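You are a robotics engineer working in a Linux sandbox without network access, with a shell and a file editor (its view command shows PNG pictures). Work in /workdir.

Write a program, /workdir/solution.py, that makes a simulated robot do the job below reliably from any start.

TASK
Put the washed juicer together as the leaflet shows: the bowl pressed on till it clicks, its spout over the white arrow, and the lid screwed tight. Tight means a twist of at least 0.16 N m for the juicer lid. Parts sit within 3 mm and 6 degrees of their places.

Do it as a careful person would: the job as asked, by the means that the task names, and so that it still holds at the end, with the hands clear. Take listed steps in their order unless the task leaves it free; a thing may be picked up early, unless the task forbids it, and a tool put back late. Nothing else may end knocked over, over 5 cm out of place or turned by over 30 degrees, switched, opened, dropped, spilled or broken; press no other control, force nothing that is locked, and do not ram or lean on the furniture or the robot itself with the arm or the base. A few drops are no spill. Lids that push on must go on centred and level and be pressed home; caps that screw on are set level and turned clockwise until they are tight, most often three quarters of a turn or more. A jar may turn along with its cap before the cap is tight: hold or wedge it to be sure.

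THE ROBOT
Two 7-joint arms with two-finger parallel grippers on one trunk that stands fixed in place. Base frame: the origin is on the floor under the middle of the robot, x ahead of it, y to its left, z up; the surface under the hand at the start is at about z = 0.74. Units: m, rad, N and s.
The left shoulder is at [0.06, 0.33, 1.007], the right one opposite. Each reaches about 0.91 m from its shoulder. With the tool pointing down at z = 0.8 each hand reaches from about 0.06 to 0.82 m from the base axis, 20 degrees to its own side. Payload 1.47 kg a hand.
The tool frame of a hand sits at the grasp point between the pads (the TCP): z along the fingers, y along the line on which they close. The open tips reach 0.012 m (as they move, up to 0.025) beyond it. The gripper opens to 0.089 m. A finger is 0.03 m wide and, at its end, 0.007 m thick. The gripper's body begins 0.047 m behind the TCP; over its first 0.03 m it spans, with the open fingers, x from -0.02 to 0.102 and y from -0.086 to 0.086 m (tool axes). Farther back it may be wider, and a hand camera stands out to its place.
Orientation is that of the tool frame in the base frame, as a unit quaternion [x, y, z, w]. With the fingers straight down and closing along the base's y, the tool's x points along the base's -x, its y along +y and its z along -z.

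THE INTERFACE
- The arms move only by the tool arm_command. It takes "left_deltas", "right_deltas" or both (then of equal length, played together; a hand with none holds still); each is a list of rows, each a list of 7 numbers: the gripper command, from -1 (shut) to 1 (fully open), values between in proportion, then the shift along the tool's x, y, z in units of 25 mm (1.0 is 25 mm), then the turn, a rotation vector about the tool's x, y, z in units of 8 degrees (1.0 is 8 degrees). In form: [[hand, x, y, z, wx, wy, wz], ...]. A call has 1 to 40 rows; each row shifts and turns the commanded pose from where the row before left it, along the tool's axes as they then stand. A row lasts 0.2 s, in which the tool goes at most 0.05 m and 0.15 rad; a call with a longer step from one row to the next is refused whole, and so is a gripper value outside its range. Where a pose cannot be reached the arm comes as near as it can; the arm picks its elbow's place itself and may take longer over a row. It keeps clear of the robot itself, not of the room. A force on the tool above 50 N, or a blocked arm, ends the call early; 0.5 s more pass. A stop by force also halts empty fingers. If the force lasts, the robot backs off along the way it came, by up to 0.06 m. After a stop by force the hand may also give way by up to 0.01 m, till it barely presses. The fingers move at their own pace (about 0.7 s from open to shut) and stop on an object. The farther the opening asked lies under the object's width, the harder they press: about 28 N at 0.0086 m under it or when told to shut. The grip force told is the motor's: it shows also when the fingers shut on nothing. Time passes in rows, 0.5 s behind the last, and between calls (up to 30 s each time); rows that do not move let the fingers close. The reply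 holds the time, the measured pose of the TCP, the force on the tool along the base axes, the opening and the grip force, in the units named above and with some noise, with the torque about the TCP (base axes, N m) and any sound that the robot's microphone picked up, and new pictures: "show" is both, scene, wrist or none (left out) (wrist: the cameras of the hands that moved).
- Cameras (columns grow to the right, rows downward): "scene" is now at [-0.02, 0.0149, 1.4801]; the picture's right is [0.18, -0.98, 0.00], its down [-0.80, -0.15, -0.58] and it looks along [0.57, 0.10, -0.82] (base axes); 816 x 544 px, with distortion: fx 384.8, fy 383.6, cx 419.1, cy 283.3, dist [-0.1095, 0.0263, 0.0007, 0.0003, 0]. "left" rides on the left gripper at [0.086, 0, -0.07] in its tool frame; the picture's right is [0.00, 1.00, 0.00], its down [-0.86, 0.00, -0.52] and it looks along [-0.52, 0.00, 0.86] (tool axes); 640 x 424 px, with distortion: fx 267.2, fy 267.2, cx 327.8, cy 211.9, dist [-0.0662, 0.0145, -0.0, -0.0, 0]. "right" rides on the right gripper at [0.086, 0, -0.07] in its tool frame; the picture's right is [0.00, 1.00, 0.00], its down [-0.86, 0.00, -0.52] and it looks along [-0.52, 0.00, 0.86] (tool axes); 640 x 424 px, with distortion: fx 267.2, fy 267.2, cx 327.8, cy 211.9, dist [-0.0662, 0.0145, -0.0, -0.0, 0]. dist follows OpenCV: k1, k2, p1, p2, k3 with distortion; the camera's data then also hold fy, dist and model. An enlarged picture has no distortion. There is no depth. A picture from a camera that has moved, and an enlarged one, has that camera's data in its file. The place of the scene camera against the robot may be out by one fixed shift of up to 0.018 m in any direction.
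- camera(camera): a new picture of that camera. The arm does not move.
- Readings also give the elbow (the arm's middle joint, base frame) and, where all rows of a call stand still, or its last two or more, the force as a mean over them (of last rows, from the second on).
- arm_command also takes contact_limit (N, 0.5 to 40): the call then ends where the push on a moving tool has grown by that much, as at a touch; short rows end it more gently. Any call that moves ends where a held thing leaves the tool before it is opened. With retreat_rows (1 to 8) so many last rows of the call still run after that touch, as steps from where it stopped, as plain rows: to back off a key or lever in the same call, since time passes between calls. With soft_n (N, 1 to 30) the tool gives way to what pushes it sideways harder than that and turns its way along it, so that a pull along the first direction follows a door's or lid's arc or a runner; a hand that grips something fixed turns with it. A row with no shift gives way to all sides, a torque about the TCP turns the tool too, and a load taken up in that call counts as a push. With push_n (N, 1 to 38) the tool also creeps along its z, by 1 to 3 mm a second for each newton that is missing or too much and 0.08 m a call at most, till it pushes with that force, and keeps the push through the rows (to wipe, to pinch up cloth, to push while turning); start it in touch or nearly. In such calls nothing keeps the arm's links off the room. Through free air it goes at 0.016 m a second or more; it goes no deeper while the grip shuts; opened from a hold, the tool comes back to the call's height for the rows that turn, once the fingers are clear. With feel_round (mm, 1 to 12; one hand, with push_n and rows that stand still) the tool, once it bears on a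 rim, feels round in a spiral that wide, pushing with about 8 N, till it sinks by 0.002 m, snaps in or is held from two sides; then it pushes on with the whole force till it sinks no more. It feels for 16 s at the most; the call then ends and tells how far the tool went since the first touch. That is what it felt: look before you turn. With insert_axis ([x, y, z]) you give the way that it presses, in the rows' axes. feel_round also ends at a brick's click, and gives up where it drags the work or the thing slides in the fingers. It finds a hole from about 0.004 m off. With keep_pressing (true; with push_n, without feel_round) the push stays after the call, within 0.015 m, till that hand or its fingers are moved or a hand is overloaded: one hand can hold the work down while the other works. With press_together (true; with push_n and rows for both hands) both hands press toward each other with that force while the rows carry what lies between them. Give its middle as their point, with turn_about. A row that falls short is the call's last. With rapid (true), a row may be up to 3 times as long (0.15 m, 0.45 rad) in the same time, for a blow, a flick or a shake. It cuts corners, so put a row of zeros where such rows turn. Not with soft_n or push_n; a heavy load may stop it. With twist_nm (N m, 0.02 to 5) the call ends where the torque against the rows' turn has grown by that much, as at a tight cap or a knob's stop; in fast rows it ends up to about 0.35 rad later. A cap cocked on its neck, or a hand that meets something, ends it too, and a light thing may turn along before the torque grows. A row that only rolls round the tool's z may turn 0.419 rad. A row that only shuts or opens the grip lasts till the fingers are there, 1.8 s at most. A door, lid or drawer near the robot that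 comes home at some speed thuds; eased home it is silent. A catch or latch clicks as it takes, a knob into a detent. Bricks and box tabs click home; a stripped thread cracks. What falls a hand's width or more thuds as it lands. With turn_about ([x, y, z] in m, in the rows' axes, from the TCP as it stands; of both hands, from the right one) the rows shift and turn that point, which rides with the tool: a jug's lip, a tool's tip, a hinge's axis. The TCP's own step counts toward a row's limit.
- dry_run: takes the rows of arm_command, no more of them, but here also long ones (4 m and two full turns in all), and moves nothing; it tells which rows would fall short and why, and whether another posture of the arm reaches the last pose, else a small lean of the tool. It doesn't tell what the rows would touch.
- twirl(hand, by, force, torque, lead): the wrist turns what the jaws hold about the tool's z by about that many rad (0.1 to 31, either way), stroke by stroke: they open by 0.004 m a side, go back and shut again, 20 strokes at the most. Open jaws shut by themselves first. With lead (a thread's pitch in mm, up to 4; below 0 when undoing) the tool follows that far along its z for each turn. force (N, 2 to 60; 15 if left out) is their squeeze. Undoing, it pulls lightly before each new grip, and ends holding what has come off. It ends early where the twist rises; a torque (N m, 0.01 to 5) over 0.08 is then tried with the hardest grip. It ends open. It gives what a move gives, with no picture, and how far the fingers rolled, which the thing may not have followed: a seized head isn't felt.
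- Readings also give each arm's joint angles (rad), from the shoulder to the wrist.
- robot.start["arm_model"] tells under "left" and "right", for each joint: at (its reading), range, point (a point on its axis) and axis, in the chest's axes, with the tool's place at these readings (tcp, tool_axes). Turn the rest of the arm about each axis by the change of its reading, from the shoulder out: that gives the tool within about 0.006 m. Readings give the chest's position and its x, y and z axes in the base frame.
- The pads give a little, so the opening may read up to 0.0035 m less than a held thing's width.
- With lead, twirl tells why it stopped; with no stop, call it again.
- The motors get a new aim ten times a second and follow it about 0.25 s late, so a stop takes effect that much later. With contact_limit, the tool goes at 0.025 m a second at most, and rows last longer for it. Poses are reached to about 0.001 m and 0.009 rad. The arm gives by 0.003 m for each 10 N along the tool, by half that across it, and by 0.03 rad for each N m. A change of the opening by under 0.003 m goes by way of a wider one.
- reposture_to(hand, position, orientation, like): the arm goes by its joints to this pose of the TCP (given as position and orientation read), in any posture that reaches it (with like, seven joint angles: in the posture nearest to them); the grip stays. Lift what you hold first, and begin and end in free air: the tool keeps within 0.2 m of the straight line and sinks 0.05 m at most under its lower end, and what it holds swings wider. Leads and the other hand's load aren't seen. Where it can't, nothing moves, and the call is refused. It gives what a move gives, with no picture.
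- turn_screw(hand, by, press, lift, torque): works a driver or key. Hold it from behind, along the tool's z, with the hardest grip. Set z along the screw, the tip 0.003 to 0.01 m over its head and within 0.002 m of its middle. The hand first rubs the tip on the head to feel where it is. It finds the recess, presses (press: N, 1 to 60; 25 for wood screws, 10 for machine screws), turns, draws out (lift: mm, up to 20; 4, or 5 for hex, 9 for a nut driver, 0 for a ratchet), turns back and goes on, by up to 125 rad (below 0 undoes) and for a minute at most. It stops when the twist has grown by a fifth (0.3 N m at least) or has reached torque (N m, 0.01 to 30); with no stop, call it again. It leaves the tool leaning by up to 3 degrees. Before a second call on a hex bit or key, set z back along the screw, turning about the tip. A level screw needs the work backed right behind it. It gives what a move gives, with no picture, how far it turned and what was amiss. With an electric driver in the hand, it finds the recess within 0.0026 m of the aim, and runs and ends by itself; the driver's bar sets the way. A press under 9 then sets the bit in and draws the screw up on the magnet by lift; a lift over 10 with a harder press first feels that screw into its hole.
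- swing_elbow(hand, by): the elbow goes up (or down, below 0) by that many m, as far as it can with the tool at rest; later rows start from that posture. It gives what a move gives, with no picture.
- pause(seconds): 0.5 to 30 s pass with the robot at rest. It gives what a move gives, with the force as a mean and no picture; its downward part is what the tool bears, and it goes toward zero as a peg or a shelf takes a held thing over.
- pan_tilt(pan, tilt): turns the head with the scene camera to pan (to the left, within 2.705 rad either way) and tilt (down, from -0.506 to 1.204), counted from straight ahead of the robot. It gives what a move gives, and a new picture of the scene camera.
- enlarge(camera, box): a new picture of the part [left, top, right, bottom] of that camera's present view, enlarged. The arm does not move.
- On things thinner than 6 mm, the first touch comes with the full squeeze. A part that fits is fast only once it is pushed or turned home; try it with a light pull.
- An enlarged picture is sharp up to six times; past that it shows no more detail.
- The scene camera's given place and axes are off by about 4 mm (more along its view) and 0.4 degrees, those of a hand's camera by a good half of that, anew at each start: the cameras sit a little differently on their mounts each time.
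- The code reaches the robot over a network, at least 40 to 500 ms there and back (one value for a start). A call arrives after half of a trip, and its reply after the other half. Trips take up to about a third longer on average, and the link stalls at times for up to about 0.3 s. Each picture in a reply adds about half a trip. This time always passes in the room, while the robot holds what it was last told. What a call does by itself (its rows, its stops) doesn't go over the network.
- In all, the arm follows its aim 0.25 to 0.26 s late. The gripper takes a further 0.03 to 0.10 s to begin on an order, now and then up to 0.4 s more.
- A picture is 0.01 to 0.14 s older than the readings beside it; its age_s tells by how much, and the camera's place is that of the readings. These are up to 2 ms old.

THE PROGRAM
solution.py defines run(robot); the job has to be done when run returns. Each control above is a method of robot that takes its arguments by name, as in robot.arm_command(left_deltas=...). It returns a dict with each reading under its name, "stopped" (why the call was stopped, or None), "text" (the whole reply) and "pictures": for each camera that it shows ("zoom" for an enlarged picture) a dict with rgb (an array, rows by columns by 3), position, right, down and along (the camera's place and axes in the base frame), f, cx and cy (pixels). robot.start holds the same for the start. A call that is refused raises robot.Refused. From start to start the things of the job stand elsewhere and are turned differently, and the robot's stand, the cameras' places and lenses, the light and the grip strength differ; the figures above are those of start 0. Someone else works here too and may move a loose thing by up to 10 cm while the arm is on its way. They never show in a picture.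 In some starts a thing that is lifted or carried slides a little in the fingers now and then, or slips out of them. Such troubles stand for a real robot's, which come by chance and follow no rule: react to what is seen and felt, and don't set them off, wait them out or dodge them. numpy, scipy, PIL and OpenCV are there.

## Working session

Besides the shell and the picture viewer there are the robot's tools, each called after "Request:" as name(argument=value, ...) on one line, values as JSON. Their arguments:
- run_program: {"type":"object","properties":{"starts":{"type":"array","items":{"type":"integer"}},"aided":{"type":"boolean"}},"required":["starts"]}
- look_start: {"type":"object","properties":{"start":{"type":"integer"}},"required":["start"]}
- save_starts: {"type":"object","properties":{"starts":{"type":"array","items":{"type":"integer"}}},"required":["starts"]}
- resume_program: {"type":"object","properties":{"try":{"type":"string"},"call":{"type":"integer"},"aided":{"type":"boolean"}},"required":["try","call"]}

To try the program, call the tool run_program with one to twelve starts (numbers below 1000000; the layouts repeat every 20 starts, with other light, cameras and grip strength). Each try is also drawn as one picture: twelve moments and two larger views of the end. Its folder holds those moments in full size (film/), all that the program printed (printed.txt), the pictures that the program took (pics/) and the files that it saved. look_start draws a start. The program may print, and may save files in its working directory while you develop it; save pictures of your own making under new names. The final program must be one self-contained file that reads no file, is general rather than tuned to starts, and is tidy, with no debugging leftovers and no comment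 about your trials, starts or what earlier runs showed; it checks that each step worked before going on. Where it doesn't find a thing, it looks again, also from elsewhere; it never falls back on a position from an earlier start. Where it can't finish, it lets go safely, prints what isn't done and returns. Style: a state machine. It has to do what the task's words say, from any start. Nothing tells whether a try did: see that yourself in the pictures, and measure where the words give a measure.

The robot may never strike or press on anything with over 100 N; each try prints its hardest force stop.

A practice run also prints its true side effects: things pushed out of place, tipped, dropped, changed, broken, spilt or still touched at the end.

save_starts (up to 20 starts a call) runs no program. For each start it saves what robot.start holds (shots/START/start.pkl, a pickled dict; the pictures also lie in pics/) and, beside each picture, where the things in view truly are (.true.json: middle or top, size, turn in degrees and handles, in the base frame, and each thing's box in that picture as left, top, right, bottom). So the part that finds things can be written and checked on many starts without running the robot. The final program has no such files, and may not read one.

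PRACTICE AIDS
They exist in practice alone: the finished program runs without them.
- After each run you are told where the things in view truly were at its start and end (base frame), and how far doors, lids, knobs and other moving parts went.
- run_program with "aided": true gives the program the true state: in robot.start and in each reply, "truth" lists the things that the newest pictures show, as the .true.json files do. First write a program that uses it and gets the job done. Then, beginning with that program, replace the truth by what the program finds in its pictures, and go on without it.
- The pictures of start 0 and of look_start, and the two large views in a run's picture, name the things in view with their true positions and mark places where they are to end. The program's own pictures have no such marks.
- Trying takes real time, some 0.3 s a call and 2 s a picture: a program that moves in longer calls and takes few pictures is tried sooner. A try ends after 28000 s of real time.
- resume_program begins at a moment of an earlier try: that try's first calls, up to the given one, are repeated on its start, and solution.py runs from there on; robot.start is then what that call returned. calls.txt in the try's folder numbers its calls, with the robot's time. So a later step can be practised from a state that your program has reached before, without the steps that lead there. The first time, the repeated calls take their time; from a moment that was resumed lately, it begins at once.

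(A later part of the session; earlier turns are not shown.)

View /workdir/runs/019_start11/film.png

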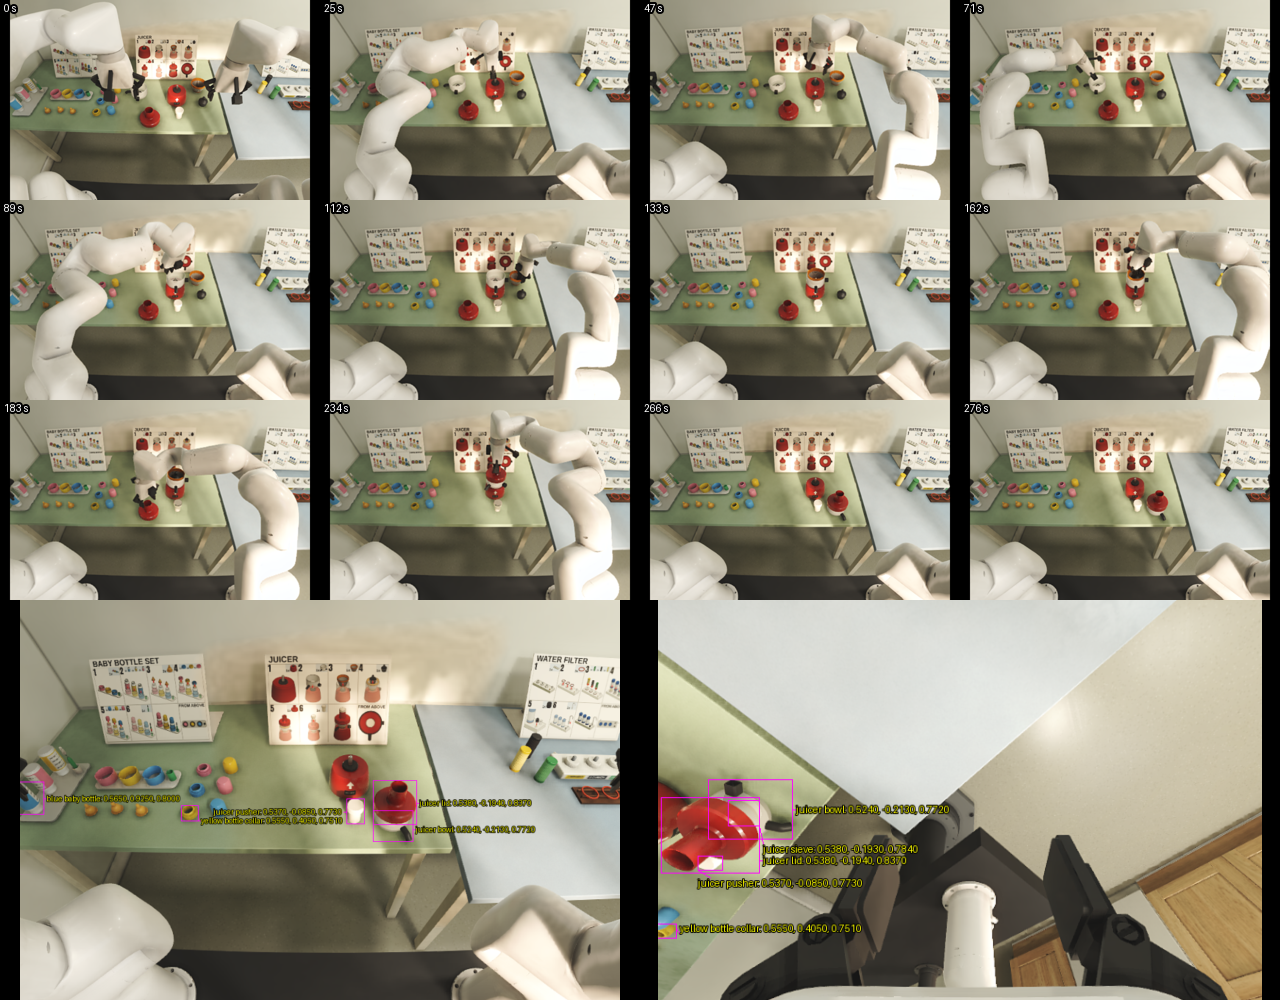

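```bash
cd /workdir && ls && wc -l src/* && cat src/a_geometry.py src/b_vision.py src/shapes.py
```

```text
dev
pics
runs
shots
solution.py
src
start0
tools
  101 src/a_geometry.py
  322 src/b_vision.py
  150 src/c_finding.py
  169 src/d_arms.py
  234 src/e_planning.py
  468 src/f_states.py
   11 src/shapes.py
 1455 total
import math
from dataclasses import dataclass, field

import cv2
import numpy as np
from scipy.spatial import ConvexHull
from scipy.spatial.transform import Rotation

TABLE = 0.74
UP = np.array([0.0, 0.0, 1.0])
DOWN = np.diag([-1.0, 1.0, -1.0])
MM, DEG = 0.001, math.pi / 180
PAD = 15 * MM


# ---------------------------------------------------------------- geometry

def wrap(angle):
    return (angle + math.pi) % (2 * math.pi) - math.pi


def unit(v):
    return v / (np.linalg.norm(v, axis=-1, keepdims=True) + 1e-12)


def turn(vector):
    return cv2.Rodrigues(np.asarray(vector, float))[0]


def turn_vector(R):
    return Rotation.from_matrix(R).as_rotvec()


def rz(angle):
    return turn(angle * UP)


def level(angle):
    """The horizontal unit vector of this azimuth."""
    return np.array([math.cos(angle), math.sin(angle), 0.0])


def azimuth(v):
    return math.atan2(v[1], v[0])


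def pose(position=(0, 0, 0), R=np.eye(3)):
    T = np.eye(4)
    T[:3, :3], T[:3, 3] = R, position
    return T


def moved(T, shift):
    return pose(T[:3, 3] + shift, T[:3, :3])


def turned(T, vector, about):
    R = turn(vector)
    return pose(about + R @ (T[:3, 3] - about), R @ T[:3, :3])


def inverse(T):
    return pose(-T[:3, :3].T @ T[:3, 3], T[:3, :3].T)


def place(T, points):
    """The points as the pose T carries them, or as each of an array of poses does."""
    return np.asarray(points) @ np.swapaxes(T[..., :3, :3], -1, -2) + (T[:3, 3] if T.ndim == 2 else T[..., None, :3, 3])


def heading(T):
    """How far the y axis is turned about the vertical."""
    return np.arctan2(-T[..., 0, 1], T[..., 1, 1])


def tilt(X):
    return math.acos(np.clip(X[2, 2], -1, 1))


def righting(X):
    """The shortest turn that stands the z axis of X upright."""
    return unit(np.cross(X[:3, 2], UP)) * tilt(X)


def apart(A, B):
    return float(np.linalg.norm(A[:3, 3] - B[:3, 3]))


def swung_onto(A, B):
    """The pose on the axis of B that is least turned from A."""
    square = np.cross(A[:3, 2], B[:3, 2])
    angle = math.atan2(np.linalg.norm(square), A[:3, 2] @ B[:3, 2])
    return pose(B[:3, 3], turn(unit(square) * angle) @ A[:3, :3]) if angle < 3 else B


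def displacement(shape, A, B):
    """How far the foot or the top of a body lies apart between two poses."""
    ends = np.outer([0, shape.height], UP)
    return float(np.linalg.norm(place(A, ends) - place(B, ends), axis=1).max())


# ---------------------------------------------------------------- shapes

class Shape:
    """A body of revolution. Each loop lists (r, z) corners in mm, anticlockwise, with one colour letter a face."""

    CELL = 0.5 * MM

    def __init__(self, *loops):
        self.loops = loops
        corners = [np.array(c, float) * MM for c, _ in loops]
        self.start = np.vstack(corners)
        self.end = np.vstack([np.roll(c, -1, 0) for c in corners])
        self.colour = np.array([letter for _, letters in loops for letter in letters])
        first = np.cumsum([0] + [len(c) for c in corners])
        self.before = np.concatenate([np.roll(np.arange(a, b), 1) for a, b in zip(first, first[1:])])
        along = unit(self.end - self.start)
        self.normal = along[:, ::-1] * [1, -1]
        self.bend = np.arctan2(-(along * self.normal[self.before]).sum(1), (along * along[self.before]).sum(1))
        self.radius, self.height = self.start.max(0)
        opaque, whole = np.zeros((2, 640, 200), np.uint8)
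        for c, (_, letters) in zip(corners, loops):
            for image in (whole,) if CLEAR in letters else (whole, opaque):
                cv2.fillPoly(image, [np.round(c / self.CELL).astype(np.int32)], 1)
        self.solid = cv2.erode(opaque, np.ones((3, 3), np.uint8))
        self.outside = cv2.distanceTransform(1 - whole, cv2.DIST_L2, 5) * self.CELL
        self.hull = self.start[ConvexHull(self.start).vertices]
        self.cage = np.array([r * level(a) + z * UP for r, z in self.hull for a in np.arange(0, 360, 15) * DEG])
        self.middle = self.height / 2 * UP

    def rest_tilts(self):
        """The tilts at which the body can lie on a table, upright first."""
        sides = np.roll(self.hull, -1, 0) - self.hull
        tilts = [math.atan2(dz, dr) for dr, dz in sides if dz > 0 and math.hypot(dr, dz) > 20 * MM]
        return [0.0] + tilts + [math.pi] * bool(self.hull[self.hull[:, 1] == self.height, 0].max() > 15 * MM)

    def resting(self, spot, lean=0.0, toward=0.0):
        """Its pose on the table, the middle over the spot and the axis tilted toward that azimuth."""
        R = rz(toward) @ turn([0, lean, 0])
        return pose([*(spot[:2] - R[:2] @ self.middle), TABLE - (self.cage @ R[2]).min()], R)

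    def distance(self, points):
        cells = np.stack([np.hypot(points[..., 0], points[..., 1]), points[..., 2]], -1) / self.CELL
        near = np.clip(np.round(cells), 0, np.array(self.outside.shape[::-1]) - 1).astype(int)
        beyond = (cells - near) * self.CELL
        return np.hypot(self.outside[near[..., 1], near[..., 0]] + np.maximum(beyond, 0).max(-1), beyond.min(-1).clip(None, 0))

    def carrying(self, other, height):
        """This body with another one on its axis, the other's foot at that height."""
        return Shape(*self.loops, *[([(r, z + height / MM) for r, z in c], letters) for c, letters in other.loops])

    def hidden(self, points, eye):
        reach = np.arange(2 * MM, 0.11, 1.2 * MM, dtype=np.float32)[:, None, None]
        rays = points.astype(np.float32) + reach * unit(eye - points).astype(np.float32)
        r, z = np.hypot(rays[..., 0], rays[..., 1]) / self.CELL, rays[..., 2] / self.CELL
        return cv2.remap(self.solid, r, z, cv2.INTER_NEAREST).any(0)

    def seen_from(self, eye, spacing):
        """Contour points with their tangents, and surface points with colours and areas, as seen from the eye."""
        far, side = math.hypot(eye[0], eye[1]), azimuth(eye)

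        def facing(face, phi):
            n, corner = self.normal[face], self.start[face]
            return n[:, 0] * (far * np.cos(phi) - corner[:, 0]) + n[:, 1] * (eye[2] - corner[:, 1])

        def spun(rz_, phi):
            return np.c_[rz_[:, 0] * np.cos(phi + side), rz_[:, 0] * np.sin(phi + side), rz_[:, 1]]

        def spread(counts):
            counts = np.ceil(counts).astype(int)
            face = np.repeat(np.arange(len(counts)), counts)
            return face, (np.arange(len(face)) - np.repeat(np.cumsum(counts) - counts, counts) + 0.5) / counts[face]

        face, t = spread(2 * math.pi * self.start[:, 0] / spacing)
        phi, other = 2 * math.pi * t, self.before[face]
        a, b = facing(face, phi) > 0, facing(other, phi) > 0
        crease = (abs(self.bend[face]) > 35 * DEG) | (self.colour[face] != self.colour[other])
        keep = ((a != b) & (self.bend[face] > 0)) | (crease & (a | b))
        keep &= (self.colour[face] != UNSEEN) | (self.colour[other] != UNSEEN)
        points = [spun(self.start[face], phi)[keep]]
        tangents = [spun(np.tile([1.0, 0.0], (len(phi), 1)), phi + math.pi / 2)[keep]]

        span = self.end - self.start
        length = np.linalg.norm(span, axis=1)
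        outer = (self.normal[:, 0] > 0.05) & (self.colour != UNSEEN)
        slope = self.normal[:, 1] / np.where(outer, self.normal[:, 0], 1)
        graze = (self.start[:, 0] - slope * (eye[2] - self.start[:, 1])) / (far + 1e-9)
        face, t = spread(length / spacing * (outer & (abs(graze) < 1)))
        for sign in (-1, 1):
            phi = sign * np.arccos(graze[face])
            points.append(spun(self.start[face] + t[:, None] * span[face], phi))
            tangents.append(spun(unit(span[face]), phi))
        points, tangents = np.vstack(points), np.vstack(tangents)
        shown = ~self.hidden(points, eye)

        area = length * math.pi * (self.start[:, 0] + self.end[:, 0]) * (self.colour != UNSEEN)
        face, t = spread(area / (1.5 * spacing) ** 2)
        phi = np.arange(len(face)) * 2.39996
        skin = spun(self.start[face] + t[:, None] * span[face], phi)
        weight = np.maximum(facing(face, phi), 0) / np.linalg.norm(eye - skin, axis=1)
        front = np.flatnonzero(weight > 0.1)
        front = front[~self.hidden(skin[front], eye)]
        return points[shown], tangents[shown], skin[front], self.colour[face[front]], weight[front]


RED, ORANGE, GREY, BLACK, WHITE, CLEAR, UNSEEN = 'rogkwc-'

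#SHAPES#

# ---------------------------------------------------------------- pictures

def ramp(values, none, full):
    return np.clip((values - none) / (full - none), 0, 1)


def blurred(image, sigma):
    return cv2.GaussianBlur(image, (0, 0), sigma)


def lookup(image, uv):
    flat = np.asarray(uv, np.float32).reshape(-1, uv.shape[-2], 2)
    return cv2.remap(image, flat, None, cv2.INTER_LINEAR).reshape(uv.shape[:-1] + image.shape[2:])


def camera_pose(picture):
    return pose(picture['position'], np.array([picture[k] for k in ('right', 'down', 'along')]).T)


class View:
    """A picture with its camera, and the maps of colours and of edge directions that are made from it."""

    def __init__(self, picture, correction=np.eye(4), covers=()):
        self.given = camera_pose(picture)
        self.T = self.given @ correction
        self.focal = np.array([picture['f'], picture.get('fy', picture['f'])])
        self.centre = np.array([picture['cx'], picture['cy']])
        self.distortion = picture.get('dist', [0] * 5)
        rgb = blurred(picture['rgb'].astype(np.float32), 0.8)
        self.size = np.array(rgb.shape[1::-1])
        self.open = np.zeros(rgb.shape[:2], np.float32)
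        self.open[3:-3, 3:-3] = 1
        for corners in covers:
            outline = cv2.convexHull(self.project(corners).astype(np.float32))
            cv2.fillConvexPoly(self.open, np.round(outline).astype(np.int32), 0)
        self.map_colours(rgb)
        self.map_edges(rgb)

    def map_colours(self, rgb):
        """Colours are judged against the green table, which shows the light's strength and cast."""
        r, g, b = np.moveaxis(np.log(rgb + 10), 2, 0)
        light, green, warm = (r + g + b) / 3, g - (r + b) / 2, (r - b) / 2
        table = green > 0.7 * np.percentile(green, 90)
        table &= light >= np.percentile(light[table], 40)
        self.light, warm, green = (light - np.median(light[table]), warm - np.median(warm[table]),
                                   green - np.median(green[table]))
        grey = ramp(green, -0.025, -0.06) * ramp(green, -0.32, -0.24) * ramp(abs(warm), 0.24, 0.14)
        self.colours = {
            RED: ramp(green, -0.25, -0.4) * ramp(warm, 0.15, 0.3),
            ORANGE: ramp(warm, 0.15, 0.3) * ramp(green, -0.42, -0.3) * ramp(green, 0.16, 0.08),
            BLACK: ramp(self.light, -0.4, -0.8) * ramp(green, 0.02, -0.03) * ramp(warm, 0.3, 0.2),
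            WHITE: ramp(self.light, -0.5, -0.1) * grey,
            CLEAR: ramp(self.light, -0.8, -0.5) * grey,
            GREY: ramp(green, 0.03, -0.03) * ramp(green, -0.4, -0.3)}
        self.table = ramp(green, -0.07, -0.04) * ramp(abs(warm), 0.2, 0.15)

    def map_edges(self, rgb):
        """Each pixel holds (cos, sin) of twice the edge's direction; faint and strong edges count alike."""
        mix = np.array([[0.33, 0.33, 0.33], [-1.25, 2.5, -1.25], [0.6, 0, -0.6]], np.float32)
        channels = rgb @ mix.T
        gx, gy = (cv2.Sobel(channels, cv2.CV_32F, *d, scale=1 / 8) for d in ((1, 0), (0, 1)))
        tensor = np.dstack([(gx * gx - gy * gy).sum(2), 2 * (gx * gy).sum(2)])
        strongest = cv2.dilate(np.linalg.norm(tensor, axis=2), np.ones((5, 5), np.uint8))
        faint = (0.012 * blurred(channels[..., 0], 3) + 1.0) ** 2
        self.edges = {0: tensor * (self.open / (strongest + faint))[..., None]}

    def edge_map(self, width):
        """The edge map widened to about that many pixels."""
        sigma = min((0, 1.5, 3, 6), key=lambda s: abs(s + 1 - width))
        if sigma not in self.edges:
            self.edges[sigma] = blurred(self.edges[0], sigma) * math.hypot(1, sigma) ** 0.75
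        return self.edges[sigma]

    def project(self, points, T=None):
        local = place(inverse(self.T if T is None else T), points)
        xy = np.clip(local[..., :2] / np.maximum(local[..., 2:], 1e-3), -3, 3)
        x, y = xy[..., 0], xy[..., 1]
        k1, k2, p1, p2, k3 = self.distortion
        r2 = x * x + y * y
        k = 1 + r2 * (k1 + r2 * (k2 + r2 * k3))
        return self.centre + self.focal * np.stack([x * k + 2 * p1 * x * y + p2 * (r2 + 2 * x * x),
                                                    y * k + 2 * p2 * x * y + p1 * (r2 + 2 * y * y)], -1)

    def scale(self, point):
        """Pixels a metre at that point."""
        return self.focal[0] / max((point - self.T[:3, 3]) @ self.T[:3, 2], 0.03)


# ---------------------------------------------------------------- fitting shapes to pictures

@dataclass
class Match:
    X: np.ndarray
    edges: float = 0.0
    colour: float = 0.0

    @property
    def score(self):
        return self.edges + 0.5 * self.colour


class Outline:
    """A shape at a pose as one view shows it, and how that moves in the picture under small twists."""

    def __init__(self, view, shape, X, others=(), spacing=None):
        self.view = view
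        eye = view.T[:3, 3]
        self.pivot = place(X, shape.middle)
        spacing = spacing or (shape.radius + shape.height) / 40
        points, tangents, skin, colour, weight = shape.seen_from(place(inverse(X), eye), spacing)
        points, tangents, skin = place(X, points), tangents @ X[:3, :3].T, place(X, skin)

        def in_sight(P):
            free = lookup(view.open, view.project(P)[None])[0] > 0.5
            for other, Y in others:
                free &= ~other.hidden(place(inverse(Y), P), place(inverse(Y), eye))
            return free

        keep, front = in_sight(points), in_sight(skin)
        self.share = keep.mean()
        self.points, self.skin, self.colour, self.weight = points[keep], skin[front], colour[front], weight[front]
        self.uv = view.project(self.points)
        self.normal = unit(view.project(self.points + 1e-4 * tangents[keep]) - self.uv)[:, ::-1] * [1, -1]
        self.twice = np.c_[self.normal[:, 0] ** 2 - self.normal[:, 1] ** 2, 2 * self.normal.prod(1)]
        self.usable = keep.sum() >= 12 and front.sum() >= 3

    def flow(self, points, twists):
        """Picture motion of the points for each twist (shift, turn about the pivot): twists x points x 2."""
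        motion = twists[:, None, :3] + np.cross(twists[:, None, 3:], points - self.pivot)
        return (self.view.project(points + 0.01 * motion) - self.view.project(points)) / 0.01

    def agreement(self, twists, amounts, width):
        """Edge and colour agreement, each up to 1, for each row of amounts of the twists."""
        def spots(points):
            return self.view.project(points) + np.tensordot(amounts, self.flow(points, twists), 1)
        edges = (lookup(self.view.edge_map(width), spots(self.points)) * self.twice).sum(2)
        uv, colour = spots(self.skin), 0
        for letter in set(self.colour):
            these = self.colour == letter
            colour = colour + lookup(self.view.colours[letter], uv[:, these]) @ self.weight[these]
        return np.clip(edges, 0, 1).mean(1), colour / self.weight.sum()

    def pull(self, twists, width):
        """Weighted equations that draw each contour point along its normal to the edge nearby."""
        steps = np.linspace(-2.5, 2.5, 21)[:, None] * width
        found = (lookup(self.view.edges[0], self.uv + steps[..., None] * self.normal) * self.twice).sum(2)
        votes = np.maximum(found, 0) ** 3 * np.exp(-0.5 * (steps / width) ** 2)
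        total = votes.sum(0) * width / 4
        weight = np.sqrt(total / (total + 0.2))
        offset = (votes * steps).sum(0) / (votes.sum(0) + 1e-9)
        return (self.flow(self.points, twists) * self.normal).sum(2).T * weight[:, None], offset * weight

    def twisted(self, X, twist):
        return moved(turned(X, twist[3:], self.pivot), twist[:3])


def freedoms(shift=(0, 0, 0), turns=(0, 0, 0), axes=np.eye(3)):
    """Twists of one standard deviation along and about the given axes."""
    rows = [np.r_[s * a, 0, 0, 0] for s, a in zip(shift, axes.T) if s]
    return np.array(rows + [np.r_[0, 0, 0, t * a] for t, a in zip(turns, axes.T) if t])


def fit(view, shape, X, twists, others=(), rounds=3, polish=True):
    """The pose near X that suits the picture best: a shrinking random search, then least squares on the edges."""
    random = np.random.default_rng(0)
    total, spread = np.zeros(len(twists)), np.eye(len(twists))
    for _ in range(rounds):
        outline = Outline(view, shape, X, others, (shape.radius + shape.height) / 20)
        if not outline.usable:
            return Match(X)
        motion = np.tensordot(spread, outline.flow(outline.points, twists), 1)
        width = 0.25 * np.linalg.norm((motion * outline.normal).sum(2), axis=0).mean()
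        amounts = random.standard_normal((200 * len(twists), len(twists))) @ spread
        amounts[0] = 0
        edges, colour = outline.agreement(twists, amounts, width)
        best = amounts[np.argsort(-edges - 0.5 * colour + 0.004 * ((total + amounts) ** 2).sum(1))[:12]]
        total, X = total + best[0], outline.twisted(X, best[0] @ twists)
        scatter = (best - best[0]).T @ (best - best[0]) / len(best)
        spread = np.linalg.cholesky(0.7 * scatter + 0.04 * spread.T @ spread).T
    for width in (2.5, 2, 1.5, 1.5) if polish else ():
        outline = Outline(view, shape, X, others)
        if not outline.usable:
            return Match(X)
        A, b = outline.pull(twists, width)
        step = np.linalg.solve(A.T @ A + 8 * np.eye(len(twists)), A.T @ b - 8 * total)
        total, X = total + step, outline.twisted(X, step @ twists)
    return judged(view, shape, X, others, 1 if polish else 3)


def judged(view, shape, X, others=(), width=1):
    outline = Outline(view, shape, X, others)
    if not outline.usable:
        return Match(X)
    edges, colour = outline.agreement(np.zeros((1, 6)), np.zeros((1, 1)), width)
    trust = min(1, outline.share / 0.4)
    return Match(X, float(edges[0]) * trust, float(colour[0]) * trust)


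def gripper_covers(T, width):
    """Convex corner sets that hold the fingers, their links and the palm of a hand at T."""
    def slab(z, x, inner, outer):
        return [(sx * x, y, z) for sx in (-1, 1) for y in (inner, outer)]
    half, tip = width / 2, tip_reach(width)
    finger = slab(tip, 0.014, half - 0.0005, half + 0.007) + slab(tip - 0.044, 0.016, half - 0.0005, half + 0.013)
    link = slab(tip - 0.042, 0.015, half + 0.002, half + 0.019) + slab(-0.062, 0.018, half / 2, 0.036 + 0.7 * half)
    palm = slab(-0.052, 0.028, -0.075, 0.075) + slab(-0.075, 0.045, -0.075, 0.075)
    return [place(T, np.array(c) * [1, side, 1]) for c in (finger, link) for side in (-1, 1)] + [place(T, palm)]


def tip_reach(width):
    """How far the finger tips lie beyond the TCP at this opening."""
    return float(np.interp(width, (0.02, 0.048, 0.07, 0.089), (0.025, 0.023, 0.018, 0.012)))


MOTOR = Shape(([(0, 0), (61.5, 0), (62.7, 5), (61.4, 30), (58, 62), (55.4, 78), (52.3, 85), (24, 85), (23.6, 91),
                (22, 93), (6, 93), (5.7, 124), (0, 125)], '-rrrrrrkkkgg-'))
BOWL = Shape(([(48, 0), (52.5, 5.5), (53, 64), (50, 64), (49.5, 13), (24, 13)], '-cc-c-'),
             ([(9, 13), (13, 13), (13, 18.5), (9, 18.5)], '-kk-'))
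SIEVE = Shape(([(14, 0), (30.3, 0), (32.4, 7.3), (44.6, 45.7), (45.2, 50), (49, 50), (49, 63), (45.5, 63), (41, 45.7),
                (28.9, 7.4), (28.2, 3.2), (13.8, 3)], 'oogooooogooo'))
AUGER = Shape(([(0, 0), (19.5, 0), (22.7, 5), (28, 30), (26.5, 34), (19, 43), (8, 47), (8, 64), (6, 66), (0, 66)],
               'kkkkkkkkk-'))
LID = Shape(([(55, 0), (57.8, 0), (57.7, 23.4), (54.2, 27.5), (26, 30.5), (22.4, 34.5), (22.5, 85), (20.5, 85),
              (20, 22), (55, 18)], 'rrrrrrrrrr'))
PUSHER = Shape(([(0, 0), (16, 0), (17.8, 2), (18, 50), (24, 50), (24, 63), (21, 66), (0, 66)], 'wwwwwww-'))
```

```bash
cd /workdir && cat src/c_finding.py src/d_arms.py
```

```text
# ---------------------------------------------------------------- finding things

PLAN_CELL = 4 * MM
PLAN = np.stack(np.meshgrid(np.arange(0.2, 1.1, PLAN_CELL), np.arange(-0.7, 0.7, PLAN_CELL), [TABLE],
                            indexing='ij'), -1)[:, :, 0]


def overhead(view, image, height=0.0):
    """The image as it falls on the plan of the table, or on a plane that high above it."""
    return lookup(np.float32(image), view.project(PLAN + height * UP))


def uncovered(view, things):
    free = view.open.copy()
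    for shape, X in things:
        outline = cv2.convexHull(view.project(place(X, shape.cage)).astype(np.float32))
        cv2.fillConvexPoly(free, np.round(outline).astype(np.int32), 0)
    return free


def blobs(view, shape, colour, others, area, count=7):
    """Places in the area where a patch of that colour and of the shape's size stands out."""
    seen = overhead(view, view.colours[colour] * uncovered(view, others), shape.height / 2)
    size = shape.radius / PLAN_CELL
    strength = blurred(seen, 0.6 * size) - blurred(seen, 1.5 * size)
    peaks = (strength >= cv2.dilate(strength, np.ones((7, 7), np.uint8))) & (strength > 0.02) & area
    return PLAN[peaks][np.argsort(-strength[peaks])[:count]]


def best_of(matches):
    return max(matches, key=lambda match: match.score, default=Match(np.eye(4)))


def find_standing(view, shape, spots, others):
    twists = freedoms((12 * MM, 12 * MM, 2 * MM))
    return best_of(fit(view, shape, shape.resting(spot), twists, others) for spot in spots)


def find_fallen(view, shape, spots, others):
    twists = freedoms((10 * MM, 10 * MM, 0), (0, 0, 15 * DEG))
    guesses = [shape.resting(spot, lean, toward) for spot in spots for lean in shape.rest_tilts()[1:]
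               for toward in np.arange(0, 360, 360 if lean == math.pi else 30) * DEG]
    rough = sorted((fit(view, shape, X, twists, others, 2, False) for X in guesses), key=lambda m: -m.score)
    return best_of(follow_up(view, shape, match.X, others, 3 * MM) for match in rough[:6])


def find_on_top(view, shape, stack, motor, seat):
    """Looks for a thing that has come to lie in or on the stack."""
    guesses = [pose(motor[:3, 3] + height * UP) for height in (seat, seat + 8 * MM, seat + 18 * MM)]
    for lean in (20, 45, 70, 95):
        for toward in np.arange(0, 360, 45) * DEG:
            X = shape.resting(motor[:3, 3], lean * DEG, toward)
            while stack.distance(place(inverse(motor) @ X, shape.cage)).min() < MM or X[2, 3] < TABLE + seat:
                X = moved(X, 4 * MM * UP)
            guesses.append(X)
    others = [(stack, motor)]
    rough = sorted((fit(view, shape, X, tumbling(X, 8 * MM, 6 * MM, 9 * DEG), others, 3, False) for X in guesses),
                   key=lambda m: -m.score)
    return best_of(follow_up(view, shape, X, others, 3 * MM) for X in guesses[:3] + [m.X for m in rough[:5]])


def tumbling(X, sideways, upward, lean):
    return np.vstack([freedoms((sideways, sideways, upward)), freedoms(turns=(lean, lean, 0), axes=X[:3, :3])])


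def follow_up(view, shape, X, others, doubt):
    """Fits a thing that should be within about that far of X."""
    if tilt(X) < 3 * DEG and X[2, 3] < TABLE + 8 * MM:
        X = pose([*X[:2, 3], TABLE], turn(righting(X)) @ X[:3, :3])
        return fit(view, shape, X, freedoms((doubt, doubt, 0.5 * MM)), others)
    return fit(view, shape, X, tumbling(X, doubt, 2 * MM, 4 * DEG), others)


def follow_in_hand(view, shape, X, T, doubt=1.0):
    """Fits a thing that the hand at T holds. It can slide between the pads and turn about them."""
    twists = doubt * freedoms((2 * MM, 0.4 * MM, 2 * MM), (2 * DEG, 3 * DEG, 0), T[:3, :3])
    twists[:, :3] += np.cross(twists[:, 3:], place(X, shape.middle) - place(T, PAD * UP))
    before, after = judged(view, shape, X), fit(view, shape, X, twists)
    return after if after.edges > 1.1 * before.edges else before


def on_motor(*corners):
    return np.array([np.interp(z, (30, 62, 78), (61.4, 58, 55.4)) * level(y / 58) + z * UP for y, z in corners]) * MM


def tube(*rings):
    return np.array([(x + r * math.sin(a) * math.sin(dip * DEG), r * math.cos(a), z + r * math.sin(a) * math.cos(dip * DEG))
                     for x, z, r, dip in rings for a in np.arange(0, 360, 30) * DEG]) * MM


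ARROW = [on_motor((0, 77), (-11, 61), (11, 61)), on_motor((-4, 61), (4, 61), (4, 50), (-4, 50))]
NOZZLES = [tube((52, 23.5, 8, 0), (77, 21.5, 8, 7), (91, 11, 8, 44)),
           np.array([(x, y, z) for x in (-9, 9) for y in (53.5, 75) for z in (18, 34.5)]) * MM]


def turn_to_marks(view, image, X, marks, angles):
    """The turn of X about its axis that lays the convex marks on patches that stand out in the image,
    and the share of their outlines that is seen there."""
    scores, spins = np.zeros(len(angles)), np.array([rz(angle).T for angle in angles])
    for mark in marks:
        outlines = []
        for corners in view.project(place(X, mark @ spins)).astype(np.float32):
            corners = cv2.convexHull(corners)[:, 0] @ [1, 1j]
            corners = np.r_[corners, corners[0]]
            along = np.r_[0, np.cumsum(abs(np.diff(corners)))]
            outlines.append(np.interp(np.arange(48) / 48 * along[-1], along, corners))
        outlines = np.array(outlines)
        uv = np.dstack([outlines.real, outlines.imag])
        out = 2 * unit(np.roll(uv, -1, 1) - np.roll(uv, 1, 1))[..., ::-1] * [1, -1]
        contrast = np.clip(lookup(image, uv - out) - lookup(image, uv + out), -0.5, 1)
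        scores += (contrast * lookup(view.open, uv - out) * lookup(view.open, uv + out)).mean(1) / len(marks)
    best = np.argmax(scores)
    offsets = wrap(angles - angles[best])
    weights = np.maximum(scores - 0.6 * scores[best], 0) * (abs(offsets) < 6 * DEG)
    return angles[best] + offsets @ weights / (weights.sum() + 1e-9), float(scores[best])


def arrow_turn(view, X):
    toward = azimuth(place(inverse(X), view.T[:3, 3]))
    return turn_to_marks(view, 1.5 * view.colours[WHITE], X, ARROW, toward + np.arange(-70, 70, 0.5) * DEG)


def spout_turn(view, X, within=math.pi):
    return turn_to_marks(view, -4 * view.light, X, NOZZLES, np.arange(-within, within, DEG))


def calibrate(views, X):
    """From one hand camera's views of the motor: its true mount, the motor's pose, and the worst view's score."""
    matches = [fit(view, MOTOR, X, freedoms((12 * MM, 12 * MM, 3 * MM)), rounds=4) for view in views]
    spread = np.array([2.5 * MM] * 3 + [0.003] * 3 + [0.05] * 2 + [0.2 * MM])
    guess = np.zeros(9)
    for width in (None, None, 2, 1.5, 1.5, 1.2):
        normal, right = np.diag(spread ** -2), -guess * spread ** -2
        correction, motor = pose(guess[:3], turn(guess[3:6])), moved(X, guess[6:])
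        for view, match in zip(views, matches):
            view.T = view.given @ correction
            outline = Outline(view, MOTOR, motor)
            if width and outline.usable:
                A, b = outline.pull(np.eye(6) * MM, width)
                A, b = A / MM / 3, b / 3
            else:
                A = np.eye(3, 6) / (0.5 * MM)
                b = A[:, :3] @ (place(view.T @ inverse(view.given) @ match.X, MOTOR.middle) - outline.pivot)
            shift, spin = A[:, :3], A[:, 3:] + np.cross(outline.pivot - view.T[:3, 3], A[:, :3])
            J = np.c_[-shift @ view.T[:3, :3], -spin @ view.T[:3, :3], shift]
            normal, right = normal + J.T @ J, right + J.T @ b
        guess = guess + np.linalg.solve(normal, right)
    return correction, motor, min(judged(view, MOTOR, motor).edges for view in views)


# ---------------------------------------------------------------- the arms

class Trouble(Exception):
    """A step did not work as it should."""


class Arm:
    REACH, ROLL = 0.6487, 2.7
    HOME = [-0.78, -0.2, 0.0, 2.0, 0.0, 1.36, 0.0]

    def __init__(self, robot, side):
        sign = 1 if side == 'left' else -1
        self.robot, self.side = robot, side
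        self.shoulder = np.array([0.06, sign * 0.33, 1.007])
        self.rest = pose((0.36, sign * 0.62, 1.06), rz(math.pi + sign * 0.77) @ DOWN)
        self.command, self.holding, self.parked, self.correction = 1.0, None, False, None
        self.note(robot.start)
        self.mount = inverse(self.T) @ camera_pose(robot.start['pictures'][side])

    def note(self, reply):
        self.T = pose(reply[f'{self.side}_position'], Rotation.from_quat(reply[f'{self.side}_orientation']).as_matrix())
        self.width = reply[f'{self.side}_grip_width']
        self.force, self.torque = (np.array(reply[f'{self.side}_{name}']) for name in ('force', 'wrist_torque'))
        self.heard = ' '.join(line for line in reply['text'].splitlines() if line.startswith('heard'))

    # The next four methods take one pose or an array of poses.

    def wrist(self, T):
        z = T[..., :3, 2]
        flange = T[..., :3, 3] - 0.247 * z
        inward = self.shoulder - flange
        return flange + 0.076 * unit(inward - (inward * z).sum(-1, keepdims=True) * z)

    def spare(self, T):
        """How much reach is left."""
        return self.REACH - np.linalg.norm(self.wrist(T) - self.shoulder, axis=-1)

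    def bearing(self, T):
        out = T[..., :3, 3] - 0.247 * T[..., :3, 2] - self.shoulder
        return np.arctan2(out[..., 1], out[..., 0])

    def roll(self, T):
        """How far the last joint is turned from its middle."""
        return wrap(heading(T) - self.bearing(T) - math.pi)

    def within_reach(self, T):
        for _ in range(20):
            if self.spare(T) > 5.5 * MM:
                break
            T = moved(T, (self.spare(T) - 6 * MM) * level(self.bearing(T)))
        return T

    def route(self, A, B, height):
        """Poses from A up to that height, across and down to B, turning the way round that the last joint allows."""
        height = max(height, min(A[2, 3], B[2, 3]))
        corners = [A, *(moved(T, max(0, height - T[2, 3]) * UP) for T in (A, B)), B]
        path = []
        for U, V in zip(corners, corners[1:]):
            shift, swing = V[:3, 3] - U[:3, 3], self.roll(V) + self.bearing(V) - self.roll(U) - self.bearing(U)
            first, last = (rz(-heading(T)) @ T[:3, :3] for T in (U, V))
            lean = turn_vector(last @ first.T)
            steps = math.ceil(max(np.linalg.norm(shift) / 0.03, (abs(swing) + np.linalg.norm(lean)) / 0.14) - 1e-6)
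            path += [self.within_reach(pose(U[:3, 3] + t * shift, rz(heading(U) + t * swing) @ turn(t * lean) @ first))
                     for t in np.linspace(0, 1, steps + 1)[1:]]
        return path or [B]

    def rows_along(self, path, stride, swing):
        rows = []
        for A, B in zip([self.T, *path], path):
            step = inverse(A) @ B
            shift, spin = step[:3, 3], turn_vector(step[:3, :3])
            count = max(1, math.ceil(max(np.linalg.norm(shift) / stride, np.linalg.norm(spin) / swing)))
            rows += [[*turn(-spin * i / count) @ shift / count / 0.025, *spin / count / (8 * DEG)] for i in range(count)]
        return rows

    def deltas(self, rows):
        return {f'{self.side}_deltas': [[self.command, *map(float, row)] for row in rows]}

    def can_follow(self, path):
        every = math.ceil(len(path) / 39)
        rows = self.rows_along(path[::-every][::-1], math.inf, math.inf)
        try:
            return 'fall short' not in self.robot.dry_run(**self.deltas(rows))['text']
        except self.robot.Refused:
            return False

    def play(self, rows, **options):
        """Plays the rows. Returns whether the touch or twist asked for in the options ended them."""
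        self.parked = False
        for first in range(0, len(rows), 40):
            reply = self.robot.arm_command(**self.deltas(rows[first:first + 40]), **options)
            self.note(reply)
            stopped = reply['stopped'] or ''
            if self.holding and ('left the tool' in stopped or self.width < 0.4 * self.holding):
                self.holding = None
                raise Trouble('the part slipped out of the fingers')
            if stopped and not options:
                raise Trouble(stopped)
            if stopped:
                return True
        return False

    def follow(self, path, stride=0.045):
        self.play(self.rows_along(path, stride, 0.145))
        if apart(self.T, path[-1]) > 0.02 or self.T[:3, 0] @ path[-1][:3, 0] < math.cos(8 * DEG):
            raise Trouble('the arm fell short')

    def feel(self, T, force):
        """Goes slowly to the pose; returns whether something touched was in the way."""
        return self.play(self.rows_along([T], 4 * MM, 0.04), contact_limit=force)

    def twist(self, angle, step, about, still=0, **options):
        """Turns about the vertical through that point."""
        axis, count = self.T[2, :3], max(1, math.ceil(abs(angle) / step))
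        rows = [[0, 0, 0, *axis * angle / count / (8 * DEG)]] * count + [[0] * 6] * still
        if 'push_n' in options:
            options['insert_axis'] = (-axis).tolist()
        return self.play(rows, turn_about=place(inverse(self.T), about).tolist(), **options)

    def press(self, force, rows, **options):
        self.play([[0] * 6] * rows, push_n=force, insert_axis=(-self.T[2, :3]).tolist(), **options)

    def room_to_turn(self, sign, about, roll):
        """How far it can turn that way about the vertical through the point, the last joint staying within roll."""
        for angle in np.arange(0, 2 * math.pi, 2 * DEG):
            T = turned(self.T, sign * (angle + 2 * DEG) * UP, about)
            if self.spare(T) < 3 * MM or sign * self.roll(T) > roll:
                return angle
        return 0.0

    def set_opening(self, width):
        """The fingers go to this opening during the next rows."""
        self.command = float(np.clip(width / 0.0445 - 1, -1, 1))

    def move_fingers(self, width):
        self.holding = None
        self.set_opening(width)
        self.play([[0] * 6])

    def park(self):
        if self.parked:
            return
        if self.T[2, 3] < 1.0 or self.T[0, 3] > 0.45 or tilt(self.T) < 175 * DEG:
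            self.play(self.rows_along(self.route(self.T, self.rest, self.rest[2, 3]), 0.045, 0.145))
        self.note(self.robot.reposture_to(hand=self.side, position=self.rest[:3, 3].tolist(), like=self.HOME,
                                          orientation=Rotation.from_matrix(self.rest[:3, :3]).as_quat().tolist()))
        self.parked = True

    def look(self):
        picture = self.robot.camera(camera=self.side)['pictures'][self.side]
        self.T = camera_pose(picture) @ inverse(self.mount)
        correction = np.eye(4) if self.correction is None else self.correction
        return View(picture, correction, gripper_covers(self.T, self.width))

    def spheres(self, T, width):
        """Centres and radii of spheres that hold the hand and the forearm, for an array of poses."""
        half, tip = width / 2, tip_reach(width)
        hand = [(0.086, 0, -0.07, 0.028), (0.06, 0, -0.105, 0.018), (0, 0, -0.15, 0.045), (0, 0, -0.19, 0.05),
                (0, 0, -0.24, 0.055)]
        for s in (-1, 1):
            hand += [(0, s * 0.025, -0.075, 0.03), (0, s * 0.015, -0.11, 0.04), (0, s * (0.05 + half / 2), -0.07, 0.016),
                     (0, s * (half + 0.026), -0.045, 0.018), (0, s * (half + 0.014), -0.02, 0.017)]
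            hand += [(x, s * (half + out), z, r) for x in (-0.01, 0.01)
                     for out, z, r in ((0.004, tip - 0.005, 0.005), (0.007, tip - 0.022, 0.008))]
        hand, wrist = np.array(hand), self.wrist(T)[..., None, :]
        forearm = wrist + np.arange(0, 0.4, 0.12)[:, None] * (self.shoulder + 0.1 * UP - wrist)
        return np.concatenate([place(T, hand[:, :3]), forearm], -2), np.r_[hand[:, 3], [0.06] * forearm.shape[-2]]
```

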